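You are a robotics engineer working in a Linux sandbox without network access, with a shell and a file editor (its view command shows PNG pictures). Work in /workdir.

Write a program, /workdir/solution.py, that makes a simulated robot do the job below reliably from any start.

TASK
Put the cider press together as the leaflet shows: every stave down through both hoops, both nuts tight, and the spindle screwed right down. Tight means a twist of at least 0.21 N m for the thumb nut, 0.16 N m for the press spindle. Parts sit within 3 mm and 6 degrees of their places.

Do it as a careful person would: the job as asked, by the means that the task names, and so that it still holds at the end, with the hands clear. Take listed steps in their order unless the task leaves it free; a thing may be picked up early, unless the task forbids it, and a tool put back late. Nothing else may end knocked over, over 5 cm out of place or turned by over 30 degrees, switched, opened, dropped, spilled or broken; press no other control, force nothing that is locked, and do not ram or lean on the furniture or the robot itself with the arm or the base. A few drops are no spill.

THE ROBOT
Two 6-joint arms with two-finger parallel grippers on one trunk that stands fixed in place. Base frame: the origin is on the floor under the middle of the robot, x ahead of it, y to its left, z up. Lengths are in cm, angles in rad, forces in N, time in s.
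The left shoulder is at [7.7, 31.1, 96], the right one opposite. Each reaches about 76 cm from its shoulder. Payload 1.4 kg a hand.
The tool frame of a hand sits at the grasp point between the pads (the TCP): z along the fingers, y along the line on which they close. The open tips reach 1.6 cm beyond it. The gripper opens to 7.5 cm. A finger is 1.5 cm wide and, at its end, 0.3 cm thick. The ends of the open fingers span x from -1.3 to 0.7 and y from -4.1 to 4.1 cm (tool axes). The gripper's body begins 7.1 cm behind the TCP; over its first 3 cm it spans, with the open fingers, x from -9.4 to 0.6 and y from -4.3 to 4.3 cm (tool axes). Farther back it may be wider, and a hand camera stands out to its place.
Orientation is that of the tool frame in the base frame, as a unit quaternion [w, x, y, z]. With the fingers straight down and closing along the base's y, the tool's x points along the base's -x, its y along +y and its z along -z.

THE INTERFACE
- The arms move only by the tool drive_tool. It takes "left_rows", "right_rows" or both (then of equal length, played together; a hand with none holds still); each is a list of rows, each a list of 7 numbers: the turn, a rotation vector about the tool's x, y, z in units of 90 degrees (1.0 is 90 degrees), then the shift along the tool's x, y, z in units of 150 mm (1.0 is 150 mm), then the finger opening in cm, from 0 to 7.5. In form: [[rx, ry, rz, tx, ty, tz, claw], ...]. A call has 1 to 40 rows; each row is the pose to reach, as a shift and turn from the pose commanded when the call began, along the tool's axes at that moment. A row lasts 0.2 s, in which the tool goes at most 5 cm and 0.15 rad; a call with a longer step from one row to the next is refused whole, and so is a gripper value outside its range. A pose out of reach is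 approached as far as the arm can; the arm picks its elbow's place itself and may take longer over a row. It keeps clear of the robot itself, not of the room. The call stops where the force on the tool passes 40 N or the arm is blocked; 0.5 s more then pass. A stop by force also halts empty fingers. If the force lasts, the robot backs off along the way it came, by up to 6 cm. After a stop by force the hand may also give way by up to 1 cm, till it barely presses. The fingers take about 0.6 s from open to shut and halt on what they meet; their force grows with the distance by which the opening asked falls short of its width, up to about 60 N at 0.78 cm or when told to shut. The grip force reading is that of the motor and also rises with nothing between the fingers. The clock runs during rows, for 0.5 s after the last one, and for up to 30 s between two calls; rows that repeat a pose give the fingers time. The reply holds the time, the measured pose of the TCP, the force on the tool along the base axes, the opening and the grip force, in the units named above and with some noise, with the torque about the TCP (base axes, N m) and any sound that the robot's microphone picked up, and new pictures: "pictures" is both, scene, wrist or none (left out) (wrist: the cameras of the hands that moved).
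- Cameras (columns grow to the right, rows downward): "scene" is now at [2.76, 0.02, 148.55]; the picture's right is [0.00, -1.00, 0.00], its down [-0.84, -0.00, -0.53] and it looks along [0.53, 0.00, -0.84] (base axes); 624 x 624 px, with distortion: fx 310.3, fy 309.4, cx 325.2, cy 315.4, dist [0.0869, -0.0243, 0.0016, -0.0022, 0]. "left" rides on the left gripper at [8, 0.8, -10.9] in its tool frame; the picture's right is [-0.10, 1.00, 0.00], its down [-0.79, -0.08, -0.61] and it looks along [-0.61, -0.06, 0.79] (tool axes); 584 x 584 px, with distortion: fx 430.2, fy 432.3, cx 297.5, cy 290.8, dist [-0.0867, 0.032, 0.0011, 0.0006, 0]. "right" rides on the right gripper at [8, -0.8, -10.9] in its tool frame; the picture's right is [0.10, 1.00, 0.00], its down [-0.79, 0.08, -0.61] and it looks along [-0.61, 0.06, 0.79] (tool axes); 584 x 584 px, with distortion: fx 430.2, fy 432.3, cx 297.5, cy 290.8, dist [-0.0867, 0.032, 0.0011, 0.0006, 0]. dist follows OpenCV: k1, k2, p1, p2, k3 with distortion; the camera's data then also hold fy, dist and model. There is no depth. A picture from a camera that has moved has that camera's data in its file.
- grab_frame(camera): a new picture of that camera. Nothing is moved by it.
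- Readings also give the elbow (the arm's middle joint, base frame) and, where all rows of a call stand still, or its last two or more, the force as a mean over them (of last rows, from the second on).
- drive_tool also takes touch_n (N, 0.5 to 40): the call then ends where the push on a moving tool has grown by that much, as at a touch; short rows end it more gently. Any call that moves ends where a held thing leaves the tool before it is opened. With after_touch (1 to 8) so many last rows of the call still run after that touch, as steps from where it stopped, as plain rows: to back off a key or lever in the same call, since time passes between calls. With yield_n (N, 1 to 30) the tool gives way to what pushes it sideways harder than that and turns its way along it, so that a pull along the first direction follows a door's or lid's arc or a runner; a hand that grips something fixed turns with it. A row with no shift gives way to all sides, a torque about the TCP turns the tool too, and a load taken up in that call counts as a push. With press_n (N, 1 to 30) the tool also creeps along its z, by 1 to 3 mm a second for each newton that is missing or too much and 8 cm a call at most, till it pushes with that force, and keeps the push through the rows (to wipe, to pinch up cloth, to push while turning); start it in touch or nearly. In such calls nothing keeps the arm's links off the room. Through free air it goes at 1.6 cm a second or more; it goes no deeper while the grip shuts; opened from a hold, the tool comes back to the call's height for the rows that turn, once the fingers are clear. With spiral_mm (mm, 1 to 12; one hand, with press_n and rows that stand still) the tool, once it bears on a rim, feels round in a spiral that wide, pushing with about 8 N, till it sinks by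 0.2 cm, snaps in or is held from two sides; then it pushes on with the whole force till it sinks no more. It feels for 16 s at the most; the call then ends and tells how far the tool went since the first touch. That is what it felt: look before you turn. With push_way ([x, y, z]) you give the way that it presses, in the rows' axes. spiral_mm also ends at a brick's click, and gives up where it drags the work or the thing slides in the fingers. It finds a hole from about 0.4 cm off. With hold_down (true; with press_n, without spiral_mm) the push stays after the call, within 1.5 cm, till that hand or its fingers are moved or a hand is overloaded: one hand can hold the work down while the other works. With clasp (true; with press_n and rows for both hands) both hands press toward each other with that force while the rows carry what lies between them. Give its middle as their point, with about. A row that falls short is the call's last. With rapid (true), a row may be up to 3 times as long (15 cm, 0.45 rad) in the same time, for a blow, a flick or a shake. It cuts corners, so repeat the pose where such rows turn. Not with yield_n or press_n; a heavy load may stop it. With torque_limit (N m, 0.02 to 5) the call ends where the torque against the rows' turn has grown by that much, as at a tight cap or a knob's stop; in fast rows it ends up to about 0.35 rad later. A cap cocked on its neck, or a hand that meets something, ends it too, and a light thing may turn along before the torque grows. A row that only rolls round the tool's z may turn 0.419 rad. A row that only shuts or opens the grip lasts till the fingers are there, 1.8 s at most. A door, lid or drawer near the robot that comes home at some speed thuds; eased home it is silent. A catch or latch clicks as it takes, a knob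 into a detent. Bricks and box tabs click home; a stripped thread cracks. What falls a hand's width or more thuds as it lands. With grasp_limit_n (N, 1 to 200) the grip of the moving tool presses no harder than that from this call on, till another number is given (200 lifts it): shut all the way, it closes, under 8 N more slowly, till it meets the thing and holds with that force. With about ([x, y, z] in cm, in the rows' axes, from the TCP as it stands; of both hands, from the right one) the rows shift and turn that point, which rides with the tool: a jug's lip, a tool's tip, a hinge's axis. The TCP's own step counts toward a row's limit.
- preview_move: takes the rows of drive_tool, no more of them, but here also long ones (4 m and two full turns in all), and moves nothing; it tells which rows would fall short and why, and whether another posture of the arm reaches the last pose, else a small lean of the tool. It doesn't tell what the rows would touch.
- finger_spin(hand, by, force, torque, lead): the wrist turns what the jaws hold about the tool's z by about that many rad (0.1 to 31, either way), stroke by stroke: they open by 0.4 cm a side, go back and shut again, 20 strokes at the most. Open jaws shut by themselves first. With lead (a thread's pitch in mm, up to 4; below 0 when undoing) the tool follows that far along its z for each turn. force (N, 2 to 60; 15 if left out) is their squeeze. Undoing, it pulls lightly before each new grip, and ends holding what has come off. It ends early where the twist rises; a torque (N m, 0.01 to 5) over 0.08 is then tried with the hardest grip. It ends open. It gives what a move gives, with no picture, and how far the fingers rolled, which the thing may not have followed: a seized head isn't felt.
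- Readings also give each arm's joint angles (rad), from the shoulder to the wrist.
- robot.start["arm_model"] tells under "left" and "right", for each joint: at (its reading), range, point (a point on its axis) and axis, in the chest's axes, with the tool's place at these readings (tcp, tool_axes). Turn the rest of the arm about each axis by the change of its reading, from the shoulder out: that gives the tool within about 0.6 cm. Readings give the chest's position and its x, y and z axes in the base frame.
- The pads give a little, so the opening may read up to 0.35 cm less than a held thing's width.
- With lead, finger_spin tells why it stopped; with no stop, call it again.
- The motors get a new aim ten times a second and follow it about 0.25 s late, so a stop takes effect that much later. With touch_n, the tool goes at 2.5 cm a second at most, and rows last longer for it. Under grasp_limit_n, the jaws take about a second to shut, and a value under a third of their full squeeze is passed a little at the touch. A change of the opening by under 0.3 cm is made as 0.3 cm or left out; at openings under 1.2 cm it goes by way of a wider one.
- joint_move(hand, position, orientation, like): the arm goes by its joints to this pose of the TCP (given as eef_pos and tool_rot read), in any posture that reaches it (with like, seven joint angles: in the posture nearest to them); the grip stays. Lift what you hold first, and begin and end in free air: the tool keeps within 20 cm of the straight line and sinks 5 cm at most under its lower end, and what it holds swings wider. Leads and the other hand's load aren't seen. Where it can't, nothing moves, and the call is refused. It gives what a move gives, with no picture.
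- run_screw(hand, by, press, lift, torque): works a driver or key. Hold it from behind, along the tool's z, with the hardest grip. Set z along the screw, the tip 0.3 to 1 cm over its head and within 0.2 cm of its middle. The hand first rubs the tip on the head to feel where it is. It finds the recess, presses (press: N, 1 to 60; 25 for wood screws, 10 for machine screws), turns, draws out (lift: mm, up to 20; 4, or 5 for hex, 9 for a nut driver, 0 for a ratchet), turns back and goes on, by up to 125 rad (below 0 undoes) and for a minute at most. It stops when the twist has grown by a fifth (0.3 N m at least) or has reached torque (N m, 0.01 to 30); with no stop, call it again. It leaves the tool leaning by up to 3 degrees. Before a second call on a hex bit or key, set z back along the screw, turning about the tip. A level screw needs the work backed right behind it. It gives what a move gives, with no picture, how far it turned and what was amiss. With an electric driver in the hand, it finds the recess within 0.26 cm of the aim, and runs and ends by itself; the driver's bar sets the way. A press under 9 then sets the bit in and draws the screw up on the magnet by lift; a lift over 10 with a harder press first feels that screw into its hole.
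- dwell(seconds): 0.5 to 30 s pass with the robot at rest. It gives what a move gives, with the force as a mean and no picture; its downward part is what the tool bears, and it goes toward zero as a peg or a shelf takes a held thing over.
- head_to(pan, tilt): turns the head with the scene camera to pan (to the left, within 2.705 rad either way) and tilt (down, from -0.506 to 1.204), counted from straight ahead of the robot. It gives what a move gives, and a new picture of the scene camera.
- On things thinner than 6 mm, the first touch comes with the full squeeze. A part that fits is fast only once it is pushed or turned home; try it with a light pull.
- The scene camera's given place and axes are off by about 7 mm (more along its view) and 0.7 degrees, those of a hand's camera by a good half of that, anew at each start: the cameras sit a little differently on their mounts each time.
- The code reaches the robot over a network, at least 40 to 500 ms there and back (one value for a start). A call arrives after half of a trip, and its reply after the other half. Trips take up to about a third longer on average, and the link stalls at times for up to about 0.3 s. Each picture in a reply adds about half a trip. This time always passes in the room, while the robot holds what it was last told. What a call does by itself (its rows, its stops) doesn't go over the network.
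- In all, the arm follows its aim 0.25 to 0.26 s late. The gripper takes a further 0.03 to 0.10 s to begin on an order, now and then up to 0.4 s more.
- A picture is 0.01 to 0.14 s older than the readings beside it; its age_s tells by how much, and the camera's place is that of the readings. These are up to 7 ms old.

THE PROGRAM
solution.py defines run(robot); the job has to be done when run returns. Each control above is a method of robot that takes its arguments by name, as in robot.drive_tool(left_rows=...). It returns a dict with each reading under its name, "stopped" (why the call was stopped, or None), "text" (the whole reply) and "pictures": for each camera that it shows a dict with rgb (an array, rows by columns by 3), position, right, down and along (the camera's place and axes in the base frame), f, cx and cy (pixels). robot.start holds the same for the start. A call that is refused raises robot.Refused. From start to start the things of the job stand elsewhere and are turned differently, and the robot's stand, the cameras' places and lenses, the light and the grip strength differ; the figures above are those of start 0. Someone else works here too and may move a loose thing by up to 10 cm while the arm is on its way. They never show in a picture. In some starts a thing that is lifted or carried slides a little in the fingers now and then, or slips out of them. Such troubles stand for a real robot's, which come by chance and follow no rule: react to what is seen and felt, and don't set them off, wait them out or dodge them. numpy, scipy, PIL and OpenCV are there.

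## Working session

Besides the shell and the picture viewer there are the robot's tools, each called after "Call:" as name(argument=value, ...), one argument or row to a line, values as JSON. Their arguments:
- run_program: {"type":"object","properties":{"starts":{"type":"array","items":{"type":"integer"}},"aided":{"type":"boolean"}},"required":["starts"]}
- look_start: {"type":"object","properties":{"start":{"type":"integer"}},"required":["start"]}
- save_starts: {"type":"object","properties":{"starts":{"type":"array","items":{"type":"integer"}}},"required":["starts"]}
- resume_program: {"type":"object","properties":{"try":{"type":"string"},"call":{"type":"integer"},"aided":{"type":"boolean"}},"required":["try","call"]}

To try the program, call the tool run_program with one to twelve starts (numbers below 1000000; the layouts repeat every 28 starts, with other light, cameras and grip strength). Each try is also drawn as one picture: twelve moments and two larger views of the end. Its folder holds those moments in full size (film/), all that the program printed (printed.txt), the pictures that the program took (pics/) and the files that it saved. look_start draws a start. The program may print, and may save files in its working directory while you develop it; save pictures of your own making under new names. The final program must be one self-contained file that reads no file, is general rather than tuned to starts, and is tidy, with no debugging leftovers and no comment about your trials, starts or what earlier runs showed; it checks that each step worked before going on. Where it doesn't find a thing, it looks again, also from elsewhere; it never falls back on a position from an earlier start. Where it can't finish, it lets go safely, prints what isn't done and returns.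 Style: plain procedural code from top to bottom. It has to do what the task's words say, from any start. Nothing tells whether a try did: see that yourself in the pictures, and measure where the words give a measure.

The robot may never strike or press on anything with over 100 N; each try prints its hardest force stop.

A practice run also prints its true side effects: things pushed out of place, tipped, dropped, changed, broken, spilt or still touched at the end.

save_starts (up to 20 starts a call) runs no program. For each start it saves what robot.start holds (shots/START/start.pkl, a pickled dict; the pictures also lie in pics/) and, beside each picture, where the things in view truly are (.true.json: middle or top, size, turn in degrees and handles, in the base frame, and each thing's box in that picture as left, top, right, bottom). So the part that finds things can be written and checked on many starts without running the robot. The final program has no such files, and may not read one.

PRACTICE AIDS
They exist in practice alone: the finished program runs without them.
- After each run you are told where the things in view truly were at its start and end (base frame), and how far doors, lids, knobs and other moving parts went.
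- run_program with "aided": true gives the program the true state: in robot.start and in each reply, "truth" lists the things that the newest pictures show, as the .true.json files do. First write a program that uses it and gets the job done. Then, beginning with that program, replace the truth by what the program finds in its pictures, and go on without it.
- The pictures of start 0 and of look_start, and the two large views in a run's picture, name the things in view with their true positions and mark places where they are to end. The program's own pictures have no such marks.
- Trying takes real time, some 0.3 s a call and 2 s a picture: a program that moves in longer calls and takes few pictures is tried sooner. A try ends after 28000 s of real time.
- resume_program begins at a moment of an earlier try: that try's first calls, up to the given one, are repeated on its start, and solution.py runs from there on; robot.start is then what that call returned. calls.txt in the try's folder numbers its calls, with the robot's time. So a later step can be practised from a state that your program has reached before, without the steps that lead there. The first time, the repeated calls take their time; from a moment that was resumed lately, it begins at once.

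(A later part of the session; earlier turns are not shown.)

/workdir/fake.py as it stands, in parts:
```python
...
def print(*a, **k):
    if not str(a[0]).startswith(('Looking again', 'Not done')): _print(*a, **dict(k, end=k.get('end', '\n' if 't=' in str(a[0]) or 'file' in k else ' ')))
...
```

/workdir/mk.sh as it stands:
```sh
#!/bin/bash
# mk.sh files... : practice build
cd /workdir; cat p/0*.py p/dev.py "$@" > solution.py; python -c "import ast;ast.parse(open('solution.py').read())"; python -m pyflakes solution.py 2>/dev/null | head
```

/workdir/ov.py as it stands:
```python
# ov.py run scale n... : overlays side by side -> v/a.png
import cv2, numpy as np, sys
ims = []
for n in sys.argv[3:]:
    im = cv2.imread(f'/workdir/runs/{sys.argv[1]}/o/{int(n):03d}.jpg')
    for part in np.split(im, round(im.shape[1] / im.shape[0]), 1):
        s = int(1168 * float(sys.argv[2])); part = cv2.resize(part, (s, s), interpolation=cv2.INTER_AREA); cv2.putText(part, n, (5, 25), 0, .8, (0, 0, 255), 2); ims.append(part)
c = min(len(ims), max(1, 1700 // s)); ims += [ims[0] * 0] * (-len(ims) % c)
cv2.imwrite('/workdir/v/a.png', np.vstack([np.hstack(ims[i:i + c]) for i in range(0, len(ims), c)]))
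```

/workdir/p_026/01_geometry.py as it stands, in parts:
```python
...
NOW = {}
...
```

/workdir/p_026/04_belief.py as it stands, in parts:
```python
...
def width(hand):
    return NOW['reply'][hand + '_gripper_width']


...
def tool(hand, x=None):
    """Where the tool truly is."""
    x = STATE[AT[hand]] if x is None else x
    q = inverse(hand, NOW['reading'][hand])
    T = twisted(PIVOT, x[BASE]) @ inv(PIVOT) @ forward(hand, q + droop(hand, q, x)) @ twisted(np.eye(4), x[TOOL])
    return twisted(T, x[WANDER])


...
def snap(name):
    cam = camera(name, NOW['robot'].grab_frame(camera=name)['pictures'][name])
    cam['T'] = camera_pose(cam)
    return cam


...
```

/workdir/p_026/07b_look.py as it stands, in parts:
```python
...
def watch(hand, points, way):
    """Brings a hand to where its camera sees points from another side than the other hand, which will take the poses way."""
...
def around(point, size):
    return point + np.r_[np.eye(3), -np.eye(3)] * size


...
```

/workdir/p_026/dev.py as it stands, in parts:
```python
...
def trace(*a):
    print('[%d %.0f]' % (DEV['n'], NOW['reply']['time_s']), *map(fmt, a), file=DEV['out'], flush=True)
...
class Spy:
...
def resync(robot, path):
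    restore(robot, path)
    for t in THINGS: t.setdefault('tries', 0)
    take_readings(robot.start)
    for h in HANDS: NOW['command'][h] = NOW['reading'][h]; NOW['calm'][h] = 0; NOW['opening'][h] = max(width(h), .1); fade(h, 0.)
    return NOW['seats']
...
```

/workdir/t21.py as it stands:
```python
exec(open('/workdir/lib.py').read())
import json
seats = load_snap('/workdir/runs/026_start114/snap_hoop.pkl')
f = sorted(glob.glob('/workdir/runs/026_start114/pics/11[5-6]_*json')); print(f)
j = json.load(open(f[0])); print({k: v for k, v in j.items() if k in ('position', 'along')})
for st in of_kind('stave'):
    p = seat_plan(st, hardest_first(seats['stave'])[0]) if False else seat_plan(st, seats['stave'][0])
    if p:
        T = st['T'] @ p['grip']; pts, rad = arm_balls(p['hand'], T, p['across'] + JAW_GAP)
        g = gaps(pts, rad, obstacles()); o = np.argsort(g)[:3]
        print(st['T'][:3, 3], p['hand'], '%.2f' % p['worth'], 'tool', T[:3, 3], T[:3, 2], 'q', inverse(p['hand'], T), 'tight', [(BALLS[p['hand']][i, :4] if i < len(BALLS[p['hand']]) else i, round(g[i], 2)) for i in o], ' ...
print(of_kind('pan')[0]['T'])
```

View /workdir/v/b.png

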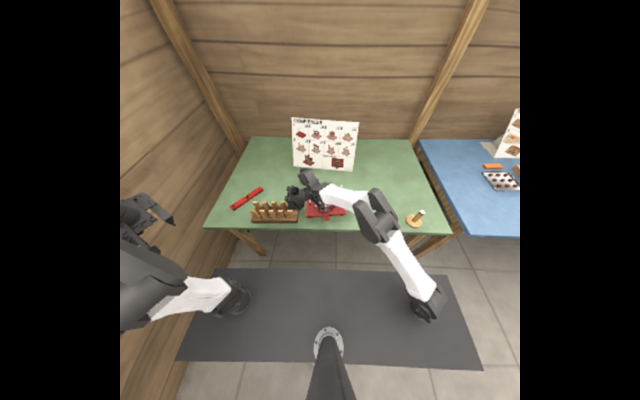

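```bash
cd /workdir; ls runs/026_start114/pics | grep json | tr '\n' ' ' | cut -c1-900; echo; sed -i '/^f = sorted/d;/^j = json/d' t21.py; sed -i 's/for st in of_kind(.stave.):/slot = hardest_first(seats["stave"])[0]\nfor st in of_kind("stave"):/; s/p = seat_plan(st, hardest.*/p = seat_plan(st, slot)/' t21.py; OMP_NUM_THREADS=1 python t21.py 2>&1 | cut -c1-400
```

```text
000_left.json 000_right.json 000_scene.json 004_scene.json 005_scene.json 006_scene.json 007_scene.json 010_left.json 012_left.json 015_left.json 017_left.json 020_right.json 022_right.json 025_right.json 027_right.json 030_right.json 032_left.json 035_right.json 037_right.json 040_right.json 043_left.json 049_left.json 054_left.json 058_left.json 070_left.json 072_left.json 075_right.json 086_right.json 089_left.json 092_left.json 102_left.json 104_right.json 108_right.json 117_right.json 118_left.json 120_right.json 121_left.json 130_right.json 131_left.json 136_left.json 137_right.json 141_right.json 149_left.json 151_left.json 155_right.json 158_left.json 161_scene.json 163_left.json 165_left.json 168_left.json 170_left.json 173_scene.json 175_left.json 177_left.json 180_left.json 182_left.json 184_scene.json 186_left.json 188_left.json 191_left.json 193_left.json 195_right.json 197_

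[0 266] slots (0.51 0.56 0.56 0.55 0.71 0.62 0.65 0.65 0.87 0.87)
[49.27 21.01 74.59] left 0.74 tool [49.24 21.72 83.60] [0.01 -0.71 -0.71] q [0.01 0.73 1.47 0.92 0.79 1.56] tight [(array([8.90, 0.80, -12.20, 2.00]), np.float64(0.43)), (array([-0.26, 0.21, 0.80, 0.21]), np.float64(0.65)), (array([0.46, 0.16, 1.42, 0.16]), np.float64(0.65))] cam [49.77 36.65 85.92] 0.43215180265141706
[44.06 20.92 74.58] right 0.78 tool [44.04 20.15 83.52] [-0.01 0.77 -0.64] q [0.81 1.12 0.86 0.45 -0.56 -0.56] tight [(array([8.90, -0.80, -12.20, 2.00]), np.float64(0.44)), (array([0.34, -0.28, 0.00, 0.28]), np.float64(0.65)), (array([0.41, -0.21, 0.80, 0.21]), np.float64(0.65))] cam [45.07 5.10 84.54] 0.44221470323808054
[49.18 25.61 74.60] left 0.67 tool [49.13 26.32 83.60] [0.02 -0.71 -0.71] q [0.12 0.77 1.41 1.05 0.78 1.71] tight [(array([8.90, 0.80, -12.20, 2.00]), np.float64(0.43)), (array([0.46, 0.16, 1.42, 0.16]), np.float64(0.65)), (array([0.41, 0.21, 0.80, 0.21]), np.float64(0.65))] cam [49.66 41.25 85.93] 0.43268809397868235
[43.98 25.52 74.58] right 0.78 tool [43.96 24.65 83.38] [-0.01 0.87 -0.50] q [0.84 1.20 0.83 0.21 -0.63 -0.44] tight [(array([0.34, 0.28, 0.00, 0.28]), np.float64(0.65)), (array([-0.44, 0.16, 1.42, 0.16]), np.float64(0.65)), (array([0.34, -0.28, 0.00, 0.28]), np.float64(0.65))] cam [45.02 9.65 81.77] 1.8313438841756478
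[49.10 30.22 74.60] left 0.58 tool [49.06 30.93 82.90] [0.02 -0.71 -0.71] q [0.22 0.84 1.32 1.18 0.77 1.85] tight [(array([0.41, -0.21, 0.80, 0.21]), np.float64(0.65)), (array([-0.44, -0.16, 1.42, 0.16]), np.float64(0.65)), (array([0.46, -0.16, 1.42, 0.16]), np.float64(0.65))] cam [49.59 45.86 85.23] 3.0
[43.89 30.12 74.58] left 0.55 tool [43.85 30.83 82.89] [0.01 -0.71 -0.71] q [0.25 0.66 1.64 1.06 0.76 1.89] tight [(array([0.46, 0.16, 1.42, 0.16]), np.float64(0.65)), (array([-0.26, 0.21, 0.80, 0.21]), np.float64(0.65)), (array([-0.44, 0.16, 1.42, 0.16]), np.float64(0.65))] cam [44.39 45.76 85.22] 3.0
[49.01 34.82 74.60] left 0.61 tool [48.99 34.11 83.60] [-0.01 0.71 -0.71] q [-0.11 0.78 1.39 1.09 -0.78 -1.74] tight [(array([8.90, 0.80, -12.20, 2.00]), np.float64(0.44)), (array([0.46, 0.16, 1.42, 0.16]), np.float64(0.65)), (array([0.34, 0.28, 0.00, 0.28]), np.float64(0.65))] cam [48.43 19.18 85.93] 0.44313555649759984
[43.81 34.73 74.58] left 0.57 tool [43.80 34.02 83.59] [-0.01 0.71 -0.71] q [-0.12 0.60 1.70 0.97 -0.78 -1.77] tight [(array([8.90, 0.80, -12.20, 2.00]), np.float64(0.43)), (array([0.46, -0.16, 1.42, 0.16]), np.float64(0.65)), (array([-0.26, -0.21, 0.80, 0.21]), np.float64(0.65))] cam [43.27 19.09 85.91] 0.4298706837465853
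[48.93 39.41 74.60] left 0.75 tool [48.91 38.71 83.60] [-0.01 0.71 -0.71] q [0.00 0.74 1.46 0.95 -0.78 -1.59] tight [(array([8.90, 0.80, -12.20, 2.00]), np.float64(0.46)), (array([-0.44, 0.16, 1.42, 0.16]), np.float64(0.65)), (array([0.34, 0.28, 0.00, 0.28]), np.float64(0.65))] cam [48.37 23.78 85.95] 0.4574019834484826
[43.73 39.33 74.58] left 0.73 tool [43.71 38.63 83.59] [-0.01 0.71 -0.71] q [-0.00 0.56 1.77 0.83 -0.78 -1.60] tight [(array([8.90, 0.80, -12.20, 2.00]), np.float64(0.45)), (array([-0.44, -0.16, 1.42, 0.16]), np.float64(0.65)), (array([0.34, -0.28, 0.00, 0.28]), np.float64(0.65))] cam [43.19 23.70 85.93] 0.4465745618359569
[[0.11 0.99 -0.00 53.18]
 [-0.99 0.11 -0.00 3.40]
 [-0.00 0.00 1.00 73.95]
 [0.00 0.00 0.00 1.00]]
```

```bash
cd /workdir; sed -n 136,146p runs/026_start114/calls.txt; cat > p/x8.py <<'EOF'
def run(robot):
    robot = Spy(robot); seats = resync(robot, '/workdir/runs/026_start114/snap_hoop.pkl')
    NOW['opening']['right'] = width('right')
    trace(tool('right'), tool('left'))
    cam = snap('right'); cv2.imwrite('r.png', cam['rgb'][::-1, ::-1, ::-1].astype(np.uint8))
    watch('left', around(tool('right')[:3, 3] - [0, 5, 0], 3), tool('right')[None])
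    cam = snap('left'); cv2.imwrite('l.png', cam['rgb'][::-1, ::-1, ::-1].astype(np.uint8))
EOF
./mk.sh p/x8.py; grep -n "" runs/026_start114/calls.txt | awk '$2>262 && $2<285'
```

```text
136 357.6 s grab_frame
137 380.8 s drive_tool
138 380.9 s grab_frame
139 386.4 s drive_tool
140 386.5 s grab_frame
141 402.8 s drive_tool
142 404.2 s head_to
143 410.7 s drive_tool
144 410.8 s grab_frame
145 415.1 s drive_tool
146 415.2 s grab_frame
108:108 262.8 s drive_tool
109:109 263.9 s drive_tool
110:110 266.1 s drive_tool
111:111 266.2 s grab_frame
112:112 266.3 s grab_frame
113:113 272.4 s drive_tool
114:114 278.3 s drive_tool
115:115 278.3 s grab_frame
116:116 281.3 s drive_tool
117:117 282.4 s drive_tool
118:118 283.6 s drive_tool
```

Call:
resume_program(
  try="026_start114",
  call=116,
  aided=true,
)

```text
start 114: the program ran to its end; ended at 286 s after 3 calls; force stops 0; side effects: cp stave3 is still touched; picture: runs/027_start114/film.png
truly, at the start (base frame, cm): press pan middle [63.2, -1.1, 83.0], turned -100.0 degrees; hoop frame middle [70.1, -30.7, 77.1], turned 134.0 degrees; stave middle [43.4, 39.4, 79.1], turned -89.0 degrees; stave middle [43.5, 34.8, 79.1], turned -89.0 degrees; stave middle [43.6, 30.2, 79.1], turned -89.0 degrees; stave middle [43.7, 25.6, 79.1], turned -89.0 degrees; stave middle [43.9, 21.0, 79.1], turned -89.0 degrees; stave middle [48.6, 39.6, 79.1], turned -89.0 degrees; stave middle [48.7, 35.0, 79.1], turned -89.0 degrees; stave middle [48.8, 30.4, 79.1], turned -89.0 degrees; stave middle [48.9, 25.8, 79.1], turned -89.0 degrees; stave middle [49.0, 21.2, 79.1], turned -89.0 degrees; wooden plunger middle [44.6, -44.7, 79.2], turned 18.0 degrees; crossbeam middle [62.6, 26.2, 75.1], turned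 -78.0 degrees; spacer sleeve middle [54.6, -17.6, 76.8], turned -55.0 degrees; spacer sleeve middle [49.2, -13.7, 76.8], turned -81.0 degrees
truly, at the end (base frame, cm): press pan middle [51.7, 3.4, 83.0], turned -83.0 degrees; hoop frame middle [53.0, 3.7, 80.1], turned 97.0 degrees; stave middle [43.7, 40.4, 79.1], turned -90.0 degrees; stave middle [43.7, 35.8, 79.1], turned -90.0 degrees; stave middle [43.7, 31.2, 79.1], turned -90.0 degrees; stave middle [43.7, 27.0, 79.2], turned -90.0 degrees; stave middle [43.6, 22.1, 79.1], turned -90.0 degrees; stave middle [48.9, 40.4, 79.1], turned -90.0 degrees; stave middle [48.9, 35.8, 79.1], turned -90.0 degrees; stave middle [48.9, 31.2, 79.1], turned -90.0 degrees; stave middle [48.9, 26.6, 79.1], turned -90.0 degrees; stave middle [48.9, 22.0, 79.1], turned -90.0 degrees; wooden plunger middle [44.6, -44.7, 79.2], turned 18.0 degrees; crossbeam middle [57.5, 49.7, 75.1], turned -38.0 degrees; thumb nut middle [55.2, -22.4, 74.8], turned -163.0 degrees; thumb nut middle [43.1, -29.4, 74.8], turned 107.0 degrees
```

```bash
cd /workdir; python - <<'EOF'
import cv2,numpy as np
cv2.imwrite('/workdir/v/b.png',cv2.resize(np.hstack([cv2.imread('/workdir/runs/027_start114/%s.png'%s) for s in 'rl']),None,fx=1.4,fy=1.4,interpolation=cv2.INTER_CUBIC))
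EOF
cat runs/027_start114/out.txt | head
```

```text
[112 281] [[0.03 -1.00 0.00 44.63]
 [-0.48 -0.01 0.88 24.87]
 [-0.87 -0.02 -0.48 84.33]
 [0.00 0.00 0.00 1.00]] [[-0.53 -0.81 0.26 23.42]
 [-0.73 0.59 0.35 54.30]
 [-0.44 -0.00 -0.90 101.97]
 [0.00 0.00 0.00 1.00]]
[113 281] newkey taken 
[114 281] newkey left joints allow a turn about the tool's z of [0.698, -0.873]
```

View /workdir/v/b.png

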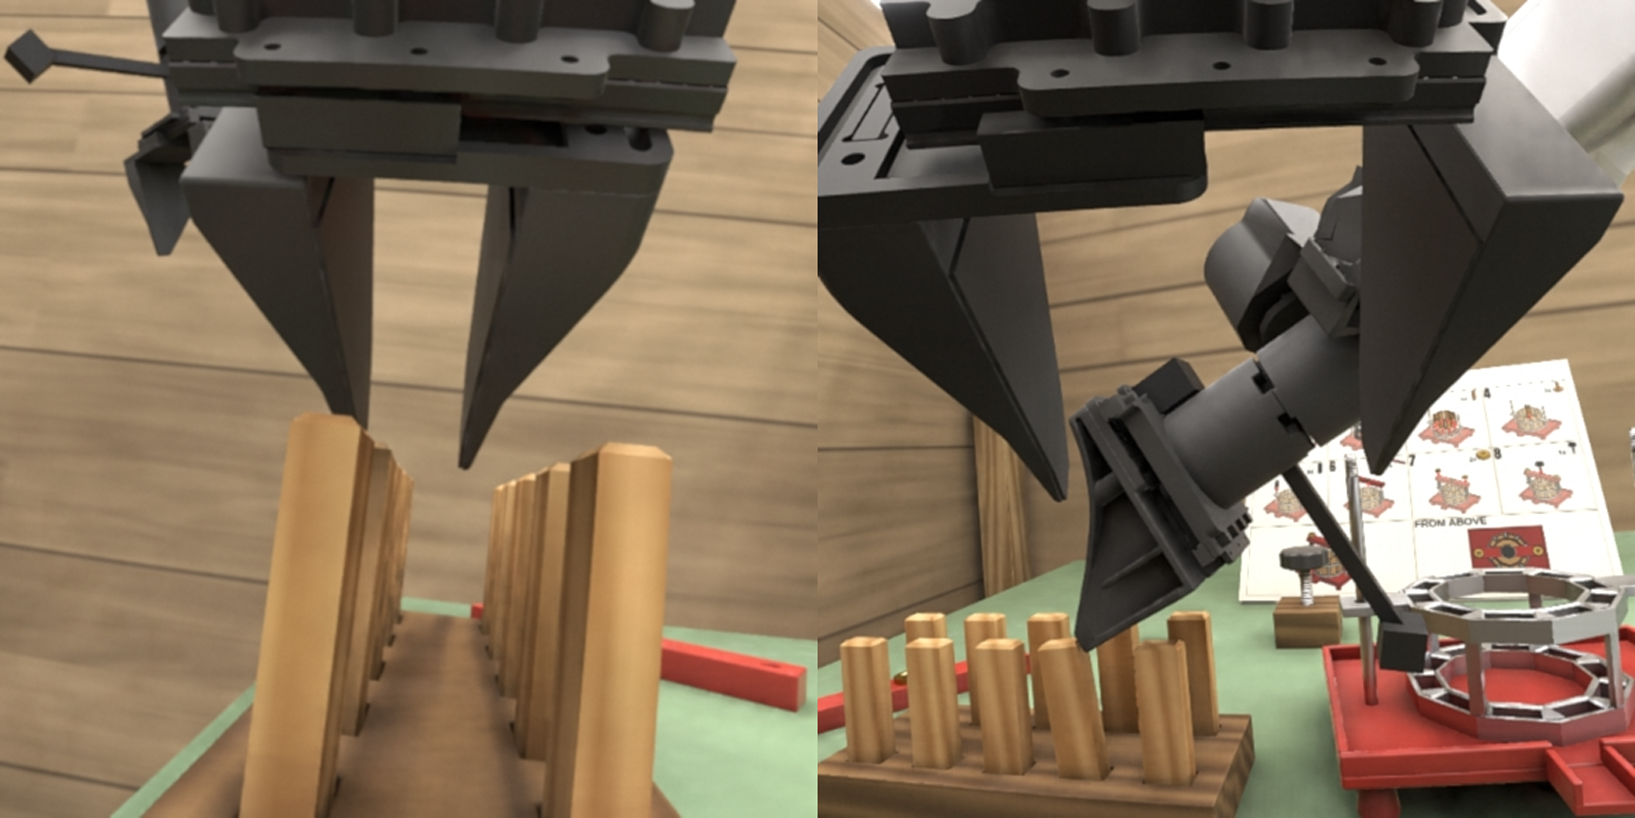

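```bash
cd /workdir; awk -F'[][ ]' '$2>=452 && $2<=492' runs/026_start117/out.txt | grep -v "truth-b" | cut -c1-170 | awk '!/spot/ || ($(NF-2)+$(NF-3)>0.75 || $(NF-2)+$(NF-1)>0.75)' | head -50; N=$(awk -F'[][ ]' '$2>=459 && $2<=470 && /see/' runs/026_start117/out.txt | grep -o "see[0-9]*" | tr -d 'se' | head -4 | tr '\n' ' '); echo $N; python ov.py 026_start117 .7 $N
```

```text
[452 886]   see111 l+r nut:163/0.55 pan:235/0.59 hoo:311/0.51 sta:54/0.54 sta:3/0.00 sta:52/0.57 sta:36/0.41 sta:32/0.50 sta:47/0.35 sta:9/0.54 sta:7/0.44 sta:25/0.36 bea
[452 886] SEATED nut True (0.03 0.75 0.00)
[452 886] PLAN nut right 0.82 3.00 0.72 14.97
[454 892]   see112 r nut:110/0.62 |u|=1.5
[455 895] at grip nut [0.09 0.06 -0.05 0.00 0.00 -0.00] (-1.50 0.80 1.20)
[456 896] width 2.82 3.00 58.20
[458 898] newkey stopped in row 7 (right hand) the held thing left the tool; the commanded pose is now the measured one
[458 900] STOP (right) stopped in row 7 (right hand): the held thing left the tool; the commanded pose is now the measured one ((0.20 -0.80 -1.00))
[458 900] SLIPPED nut [46.64 -25.05 74.07] 8.49 0.00
[460 903]   see113 r lea:146/0.52 pan:242/0.46 sta:13/0.26 sta:33/0.40 sta:69/0.51 sta:13/0.26 sta:3/0.21 sta:25/0.39 hoo:257/0.49 plu:7/0.15 blo:21/0.40 spi:10/0.76 sle:
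[462 907]   see114 r lea:43/0.62 pan:10/0.39 bea:46/0.71 |u|=1.0
[462 907]   VIEWS 4 nut (right right) ()
[462 907]     spot nut [50.29 -28.84 74.77] yaw -0 tilt 180 0.83 0.45  3.00 
[462 907]     spot nut [49.77 -28.78 75.48] yaw -43 tilt 90 0.30 0.20  3.00 
[462 907]     spot nut [49.65 -29.10 75.50] yaw 179 tilt 90 0.17 0.12  3.00 
[462 907]     spot nut [49.17 -29.15 75.49] yaw 91 tilt 90 0.21 0.12  3.00 
[462 907]     spot nut [50.06 -29.28 75.53] yaw -78 tilt 90 0.04 0.19  3.00 
[462 907]     spot nut [49.86 -28.24 75.48] yaw -132 tilt 90 0.38 0.15  3.00 
[462 907]     spot nut [49.61 -27.73 75.51] yaw -3 tilt 90 0.18 0.13  3.00 
[462 907]     spot nut [50.02 -28.82 75.49] yaw 140 tilt 90 -0.04 0.11  3.00 
[462 907]     spot nut [49.24 -28.74 75.50] yaw 38 tilt 90 0.19 0.08  3.00 
[462 907]     spot nut [46.70 -25.06 74.87] yaw 37 tilt 3 -1.00 0.00  3.00 
[462 907]     spot nut [46.73 -25.06 74.91] yaw 37 tilt 3 -1.00 0.00 P 3.00 no
[462 907]   see115 r nut:49/0.52 lea:43/0.62 pan:10/0.38 bea:46/0.72 |u|=0.5
[462 907] FETCH nut right 0.35 [-6.52 2.55 -0.00]
[464 914]   see116 r nut:124/0.46 |u|=1.2
[470 926]   see117 r nut:117/0.44 |u|=1.0
[470 926] FETCH nut left 0.34 [-6.52 2.55 -0.00]
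[473 935]   see118 l nut:116/0.51 |u|=1.0
[479 947]   see119 l nut:116/0.01 |u|=0.0
[479 947]   see120 l nut:116/0.01 |u|=0.0
[479 947]   see121 l nut:116/0.01 |u|=0.0
[482 960]   see122 r lea:64/0.61 pan:205/0.47 hoo:37/0.57 bea:15/0.41 sle:32/0.73 |u|=1.8
[484 965]   see123 r lea:102/0.52 pan:217/0.45 rac:3/0.24 sta:15/0.36 sta:2/0.33 sta:20/0.14 sta:48/0.40 sta:59/0.43 sta:13/0.24 sta:12/0.31 sta:17/0.28 sta:5/0.32 sta:36
[484 965]   VIEWS 5 nut (right right) ()
[484 965]     spot nut [41.86 -26.08 74.71] yaw -0 tilt 180 0.84 0.45  3.00 
[484 965]     spot nut [41.45 -26.14 75.47] yaw -32 tilt 90 0.12 0.17  3.00 
[484 965]     spot nut [41.24 -25.76 75.49] yaw -148 tilt 90 0.16 0.17  3.00 
[484 965]     spot nut [40.91 -25.93 75.53] yaw 172 tilt 90 -0.02 0.08  3.00 
[484 965]     spot nut [41.66 -26.11 75.48] yaw 99 tilt 90 -0.13 0.09  3.00 
[484 965]     spot nut [40.35 -26.14 75.49] yaw -70 tilt 90 -0.24 0.06  3.00 
[484 965]     spot nut [41.75 -25.46 75.46] yaw -115 tilt 90 0.05 0.14  3.00 
[484 965]     spot nut [41.07 -26.11 75.47] yaw 20 tilt 90 0.02 0.08  3.00 
[484 965]     spot nut [37.95 -24.24 74.73] yaw -0 tilt 180 -1.06 0.00  3.00 
[484 965]     spot nut [37.94 -24.24 74.72] yaw -0 tilt 180 -1.06 0.00 P 3.00 no
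[484 965]   see124 r nut:63/0.53 lea:102/0.53 pan:217/0.45 rac:3/0.24 sta:15/0.36 sta:2/0.35 sta:20/0.12 sta:48/0.40 sta:59/0.43 sta:13/0.24 sta:12/0.31 sta:17/0.28 sta:5
[484 965] FETCH nut right 0.33 [-5.31 -4.56 -0.00]
[486 971]   see125 r nut:135/0.48 |u|=1.2
[492 984]   see126 r nut:134/0.50 |u|=0.9
[492 984] FETCH nut left 0.34 [-3.21 6.22 -0.00]
113 114 115 116
```

View /workdir/v/a.png

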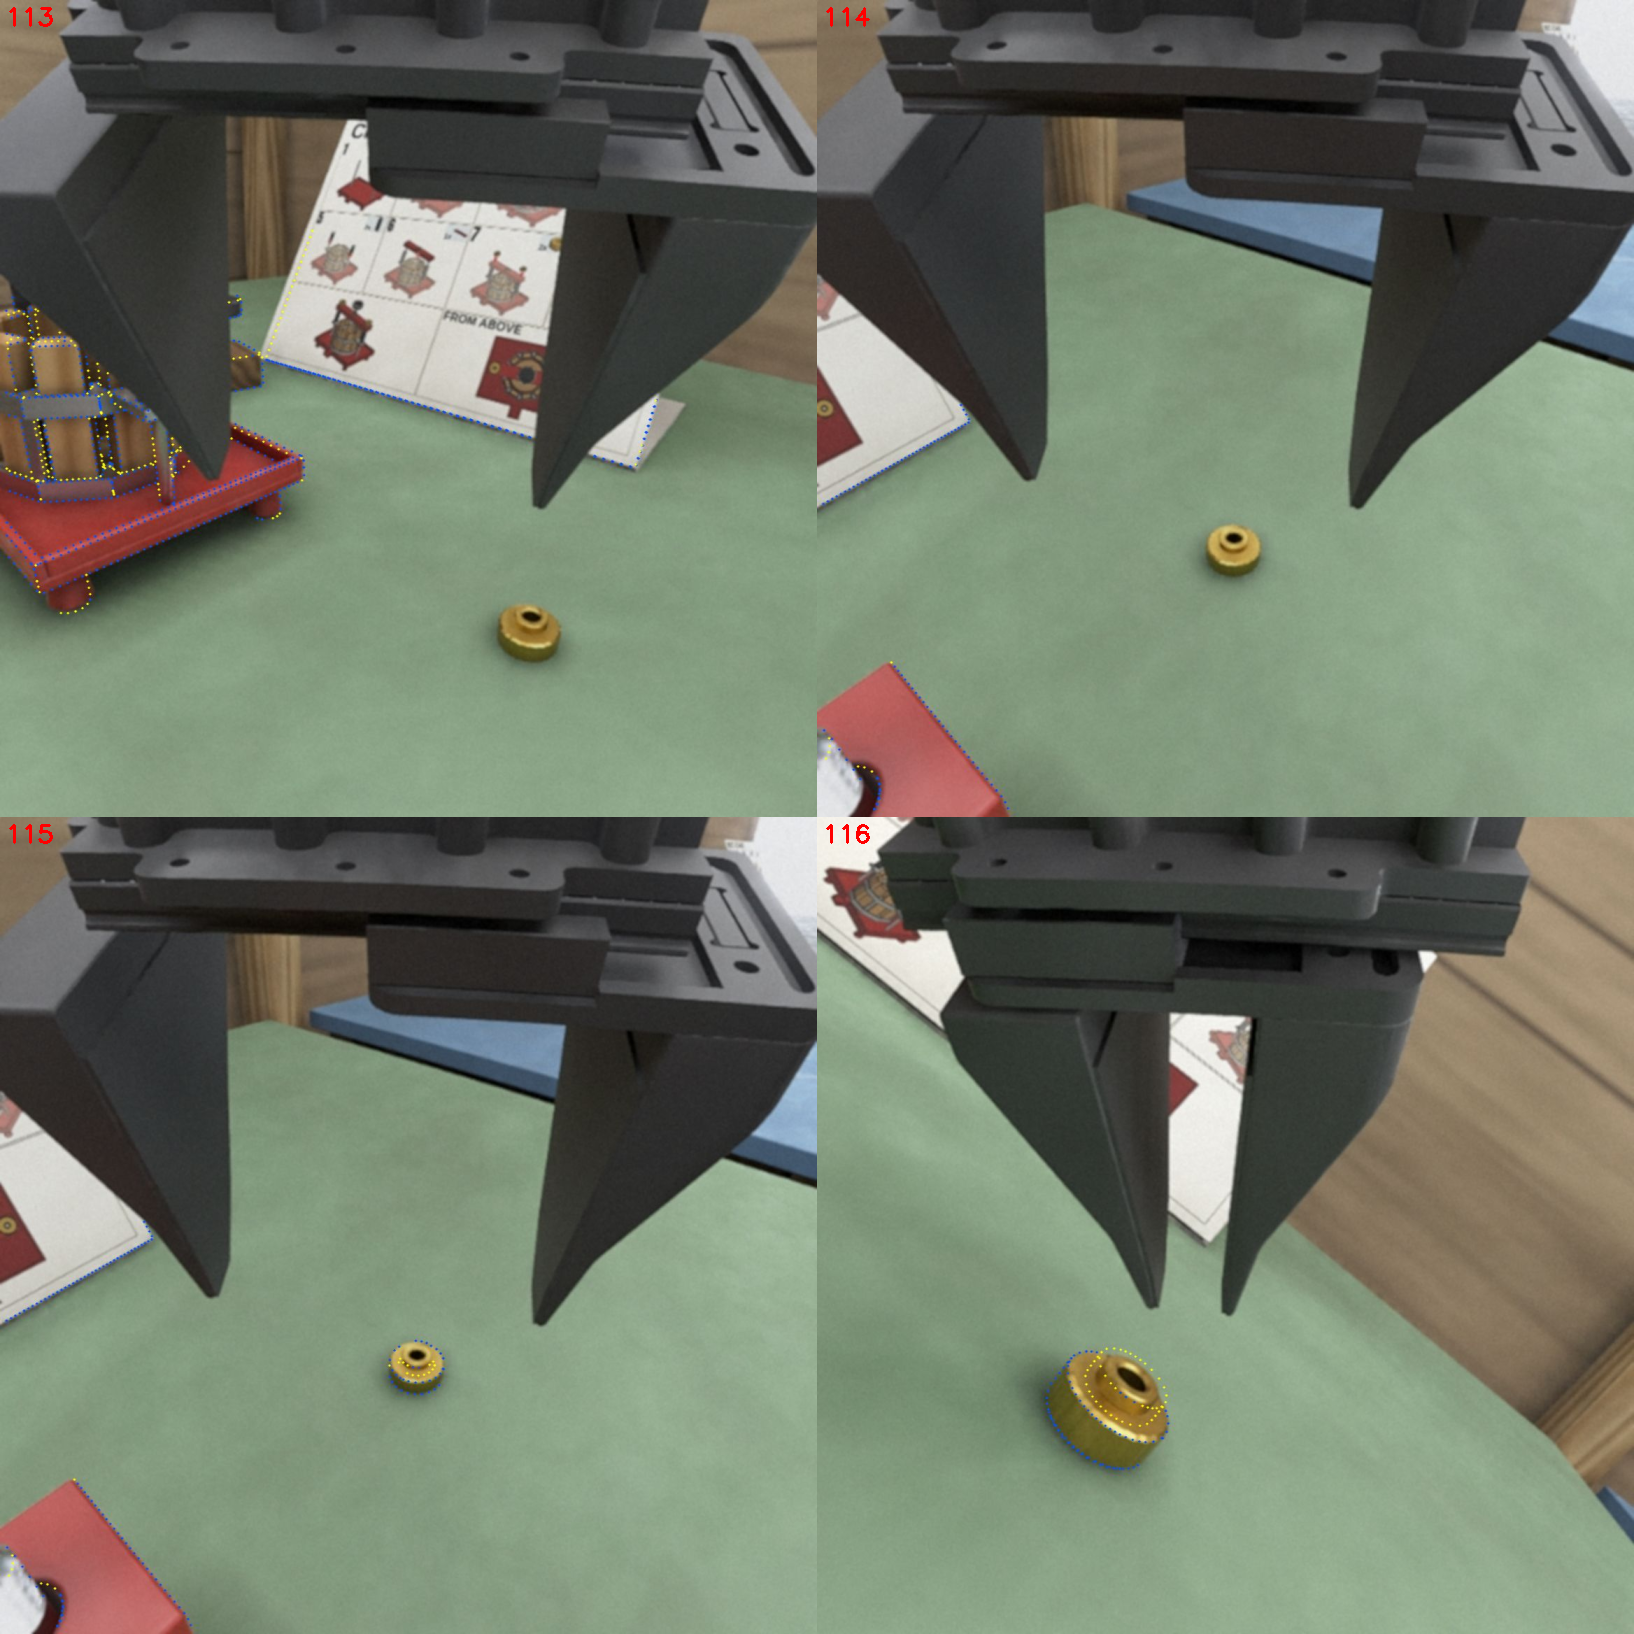

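```bash
cd /workdir; awk -F'[][ ]' '($2>=44 && $2<=50) || ($2>=94 && $2<=116) || ($2>=704 && $2<=745)' runs/026_start126/out.txt | grep -v "truth-b\|spot\|clear " | cut -c1-200 | head -60
```

```text
[44 114] pulled (3.70 11.30 0.50) [1.43 2.16 0.11 0.02 -0.04 0.10]
[48 119] newkey right hand out of reach, approached as far as the arm can row 17 (row 17: the arm would meet the other arm; short by 1.3 cm and 0.0 rad)
[48 123] STOP (right) right hand out of reach, approached as far as the arm can ((-0.20 1.10 -0.70))
[49 123] newkey left hand out of reach, approached as far as the arm can row 2 (row 2: the arm would meet the other arm; short by 0.9 cm and 0.0 rad)
[49 124] STOP (left) left hand out of reach, approached as far as the arm can ((0.40 -1.90 -0.90))
[94 238]   see40 r lea:135/0.62 rac:64/0.53 sta:2/0.13 sta:33/0.40 sta:1/0.01 sta:19/0.34 sta:1/0.16 sta:17/0.23 sta:1/0.07 sta:16/0.23 sta:2/0.00 sta:13/0.16 bea:73/0.54 blo:56/0.57 spi:42/0.69 sle:5
[94 238]   VIEWS 4 pan (right right) (((54.70 -26.60 83.00) 0))
[94 238]   see41 r pan:720/0.56 lea:129/0.65 rac:64/0.54 sta:2/0.13 sta:33/0.40 sta:1/0.01 sta:19/0.34 sta:1/0.16 sta:17/0.23 sta:1/0.08 sta:16/0.23 sta:2/0.00 sta:13/0.16 bea:73/0.55 blo:56/0.57 spi:
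[94 238] pan at [53.03 -24.80 73.77] [-0.05 0.30 -0.02 -0.00 -0.00 -0.00] 25.22
[94 238] DRAGS 0 25.22 ((-8.50 [6.00 10.39]) (8.50 [-3.11 11.59])) 15.87 ()
[94 238] RELAY spindle right 0.17 [71.76 -1.12 76.30] [52.28 -67.37 76.29]
[96 266]   see42 r spi:141/0.52 |u|=2.0
[97 270] at grip spindle [0.13 -0.04 0.10 0.00 -0.01 -0.00] (-4.10 -0.70 1.70)
[98 271] width 1.10 1.10 55.00
[101 281]   see43 r spi:18/0.04 plu:201/0.47 |u|=2.3
[101 281]   see44 r spi:16/0.78 plu:202/0.46 |u|=2.5
[105 288]   see45 r spi:97/0.56 |u|=0.7
[105 288] DRAG -8.50 [6.00 10.39 0.00] (right 0.02)
[107 300]   see46 r pan:851/0.49 |u|=1.2
[108 303] at grip pan [-0.16 -0.03 -0.06 0.00 0.00 -0.00] (-2.00 -0.50 0.60)
[109 305] width 0.62 0.78 54.90
[110 305] newkey stops so far 1, the hardest at 40 N
[110 305] newkey stopped in row 6 (right hand) the force on the tool passed its limit at 40 N (the readings are from after the 
[110 306] STOP (right) stopped in row 6 (right hand): the force on the tool passed its limit at 40 N (the readings are from after the stop); the commanded pose is now the me ((-3.30 -1.50 3.10))
[110 306] pulled (-3.30 -1.50 3.10) [0.00 0.00 0.00 0.00 0.00 0.00]
[116 316]   see47 r lea:78/0.69 rac:59/0.54 sta:34/0.48 sta:13/0.20 sta:8/0.16 sta:6/0.23 sta:2/0.31 bea:78/0.57 blo:62/0.59 sle:60/0.70 |u|=2.4
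[704 1406]   see183 l+r nut:167/0.64 pan:476/0.62 hoo:786/0.56 sta:75/0.54 sta:47/0.47 sta:44/0.43 sta:53/0.43 sta:62/0.46 sta:59/0.48 sta:41/0.47 sta:79/0.55 sta:79/0.48 sta:59/0.59 bea:329/0.65 plu:
[704 1406] SEATED nut True (0.05 0.69 0.01)
[704 1406] FETCH nut right 0.17 [-4.01 5.74 -0.00]
[706 1412]   see184 r nut:111/0.48 |u|=1.3
[712 1425]   see185 r nut:105/0.07 |u|=0.0
[712 1425]   see186 r nut:105/0.07 |u|=0.0
[712 1425]   see187 r nut:105/0.06 |u|=0.0
[715 1431]   see188 r lea:0/0.00 spi:64/0.44 |u|=0.9
[717 1434]   see189 r lea:83/0.54 spi:77/0.61 |u|=2.1
[717 1434]   VIEWS 10 nut (right right) ()
[717 1434]   see190 r nut:50/0.65 lea:84/0.56 spi:77/0.63 |u|=1.1
[717 1434] FETCH nut right 0.18 [-5.01 4.89 -0.00]
[719 1441]   see191 r nut:114/0.52 |u|=2.1
[725 1454]   see192 r nut:111/0.03 |u|=0.0
[725 1454]   see193 r nut:106/0.04 |u|=0.0
[725 1454]   see194 r nut:107/0.04 |u|=0.0
[728 1460]   see195 r lea:0/0.00 spi:79/0.58 |u|=0.6
[730 1463]   see196 r lea:0/0.00 spi:92/0.57 |u|=0.4
[730 1463]   VIEWS 11 nut (right right) ()
[730 1463]   see197 r nut:41/0.59 spi:92/0.57 |u|=0.3
[730 1463] FETCH nut right 0.05 [-4.98 4.92 -0.00]
[732 1468]   see198 r nut:115/0.52 |u|=0.7
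[738 1481]   see199 r nut:113/0.02 |u|=0.0
[738 1481]   see200 r nut:113/0.02 |u|=0.0
[738 1481]   see201 r nut:117/0.03 |u|=0.0
[741 1487]   see202 r lea:0/0.00 spi:75/0.52 |u|=0.9
[743 1490]   see203 r lea:170/0.51 spi:76/0.61 |u|=1.9
[743 1490]   VIEWS 12 nut (right right) ()
[743 1490]   see204 r nut:46/0.65 lea:170/0.51 spi:76/0.62 |u|=0.9
[745 1497]   see205 r lea:0/0.00 spi:101/0.58 |u|=1.1
```

```bash
cd /workdir; grep -E "DRAG|pan at|pulled" runs/026_start126/out.txt | cut -c1-170; grep -E "truth-belief nut|spot nut.*tilt 0 0\.[6-9]" runs/026_start126/out.txt | tail -12 | cut -c1-120; python ov.py 026_start126 .48 184 185 191 192 46 47; python - <<'EOF'
import cv2
a=cv2.imread('/workdir/v/fake14.png'); print(a.shape)
EOF
```

```text
[28 60] DRAGS 1 19.54 ((-8.50 [-3.00 -5.20]) (8.50 [0.00 -12.00])) 23.92 (plunger)
[39 96] DRAG -8.50 [-3.00 -5.20 0.00] (left 0.02)
[44 114] pulled (3.70 11.30 0.50) [1.43 2.16 0.11 0.02 -0.04 0.10]
[55 139] pan at [55.66 -12.29 73.70] [0.06 0.48 -0.29 -0.00 0.01 0.05] 18.48
[55 139] DRAG 8.50 [3.88 -14.49 0.00] (right 0.02)
[60 159] pulled (-4.90 10.40 0.30) [-0.89 2.45 -0.06 0.03 0.01 0.11]
[68 173] pan at [59.28 -19.14 73.74] [0.37 1.13 0.03 -0.01 -0.00 -0.14] 27.74
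[68 173] DRAG -8.50 [-6.00 -10.39 0.00] (right 0.02)
[73 193] pulled (4.20 6.70 -0.30) [-0.43 1.27 -0.14 0.03 0.01 0.06]
[81 208] pan at [53.68 -23.26 73.76] [0.34 1.57 0.00 0.01 0.00 0.14] 24.49
[81 208] DRAG 8.50 [-0.78 -2.90 0.00] (right 0.02)
[86 225] pulled (9.40 4.40 -0.90) [0.50 0.54 0.29 0.01 -0.03 0.01]
[94 238] pan at [53.03 -24.80 73.77] [-0.05 0.30 -0.02 -0.00 -0.00 -0.00] 25.22
[94 238] DRAGS 0 25.22 ((-8.50 [6.00 10.39]) (8.50 [-3.11 11.59])) 15.87 ()
[105 288] DRAG -8.50 [6.00 10.39 0.00] (right 0.02)
[110 306] pulled (-3.30 -1.50 3.10) [0.00 0.00 0.00 0.00 0.00 0.00]
[118 321] pan at [53.09 -25.02 73.83] [-0.56 -0.50 0.04 0.00 -0.00 0.01] 25.42
[118 321] DRAG -8.50 [6.00 10.39 0.00] (right 0.02)
[123 342] pulled (-16.20 -10.90 11.50) [-1.16 -3.56 0.32 -0.12 0.01 -0.13]
[131 356] pan at [57.19 -20.06 73.76] [-0.58 0.94 -0.05 -0.00 0.00 0.09] 24.65
[131 356] DRAG 8.50 [-3.11 11.59 0.00] (right 0.02)
[136 377] pulled (13.30 -2.10 -0.20) [1.10 -1.45 0.26 -0.01 -0.03 -0.07]
[145 394] pan at [54.86 -14.35 73.81] [-0.20 -0.93 0.03 0.01 -0.00 0.04] 18.99
[145 394] DRAG -8.50 [-1.55 5.80 0.00] (left 0.02)
[150 415] pulled (-0.90 -12.10 -0.30) [-0.84 -2.02 -0.19 -0.03 0.03 -0.09]
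[159 433] pan at [52.39 -12.45 73.86] [-0.05 -0.51 0.04 -0.00 0.00 -0.07] 15.88
[717 1434]     spot nut [66.59 -69.15 74.82] yaw -0 tilt 0 0.81 0.40  3.00 
[730 1463]     spot nut [66.64 -69.68 74.76] yaw 0 tilt 0 0.90 0.47  3.00 
[743 1490]     spot nut [66.56 -70.40 74.72] yaw -0 tilt 0 0.85 0.53  3.00 
[747 1500]     spot nut [66.55 -70.41 74.73] yaw -0 tilt 0 0.84 0.46  3.00 
[747 1500]     spot nut [66.61 -70.43 74.70] yaw -0 tilt 0 0.85 0.47  3.00 
[751 1509]     spot nut [66.32 -70.41 74.82] yaw 0 tilt 0 0.84 0.50  3.00 
[751 1509]     spot nut [66.39 -70.45 74.77] yaw 0 tilt 0 0.84 0.49  3.00 
[764 1538]     spot nut [66.50 -71.45 74.70] yaw -0 tilt 0 0.85 0.50  3.00 
[768 1547]     spot nut [66.47 -71.46 74.73] yaw -0 tilt 0 0.83 0.40  3.00 
[768 1547]     spot nut [66.46 -71.47 74.66] yaw -0 tilt 0 0.84 0.42  3.00 
[772 1555]     spot nut [66.28 -71.52 74.76] yaw 0 tilt 0 0.85 0.49  3.00 
[776 1562]     spot nut [66.27 -71.43 74.79] yaw -0 tilt 0 0.90 0.49  3.00 
(300, 1260, 3)
```

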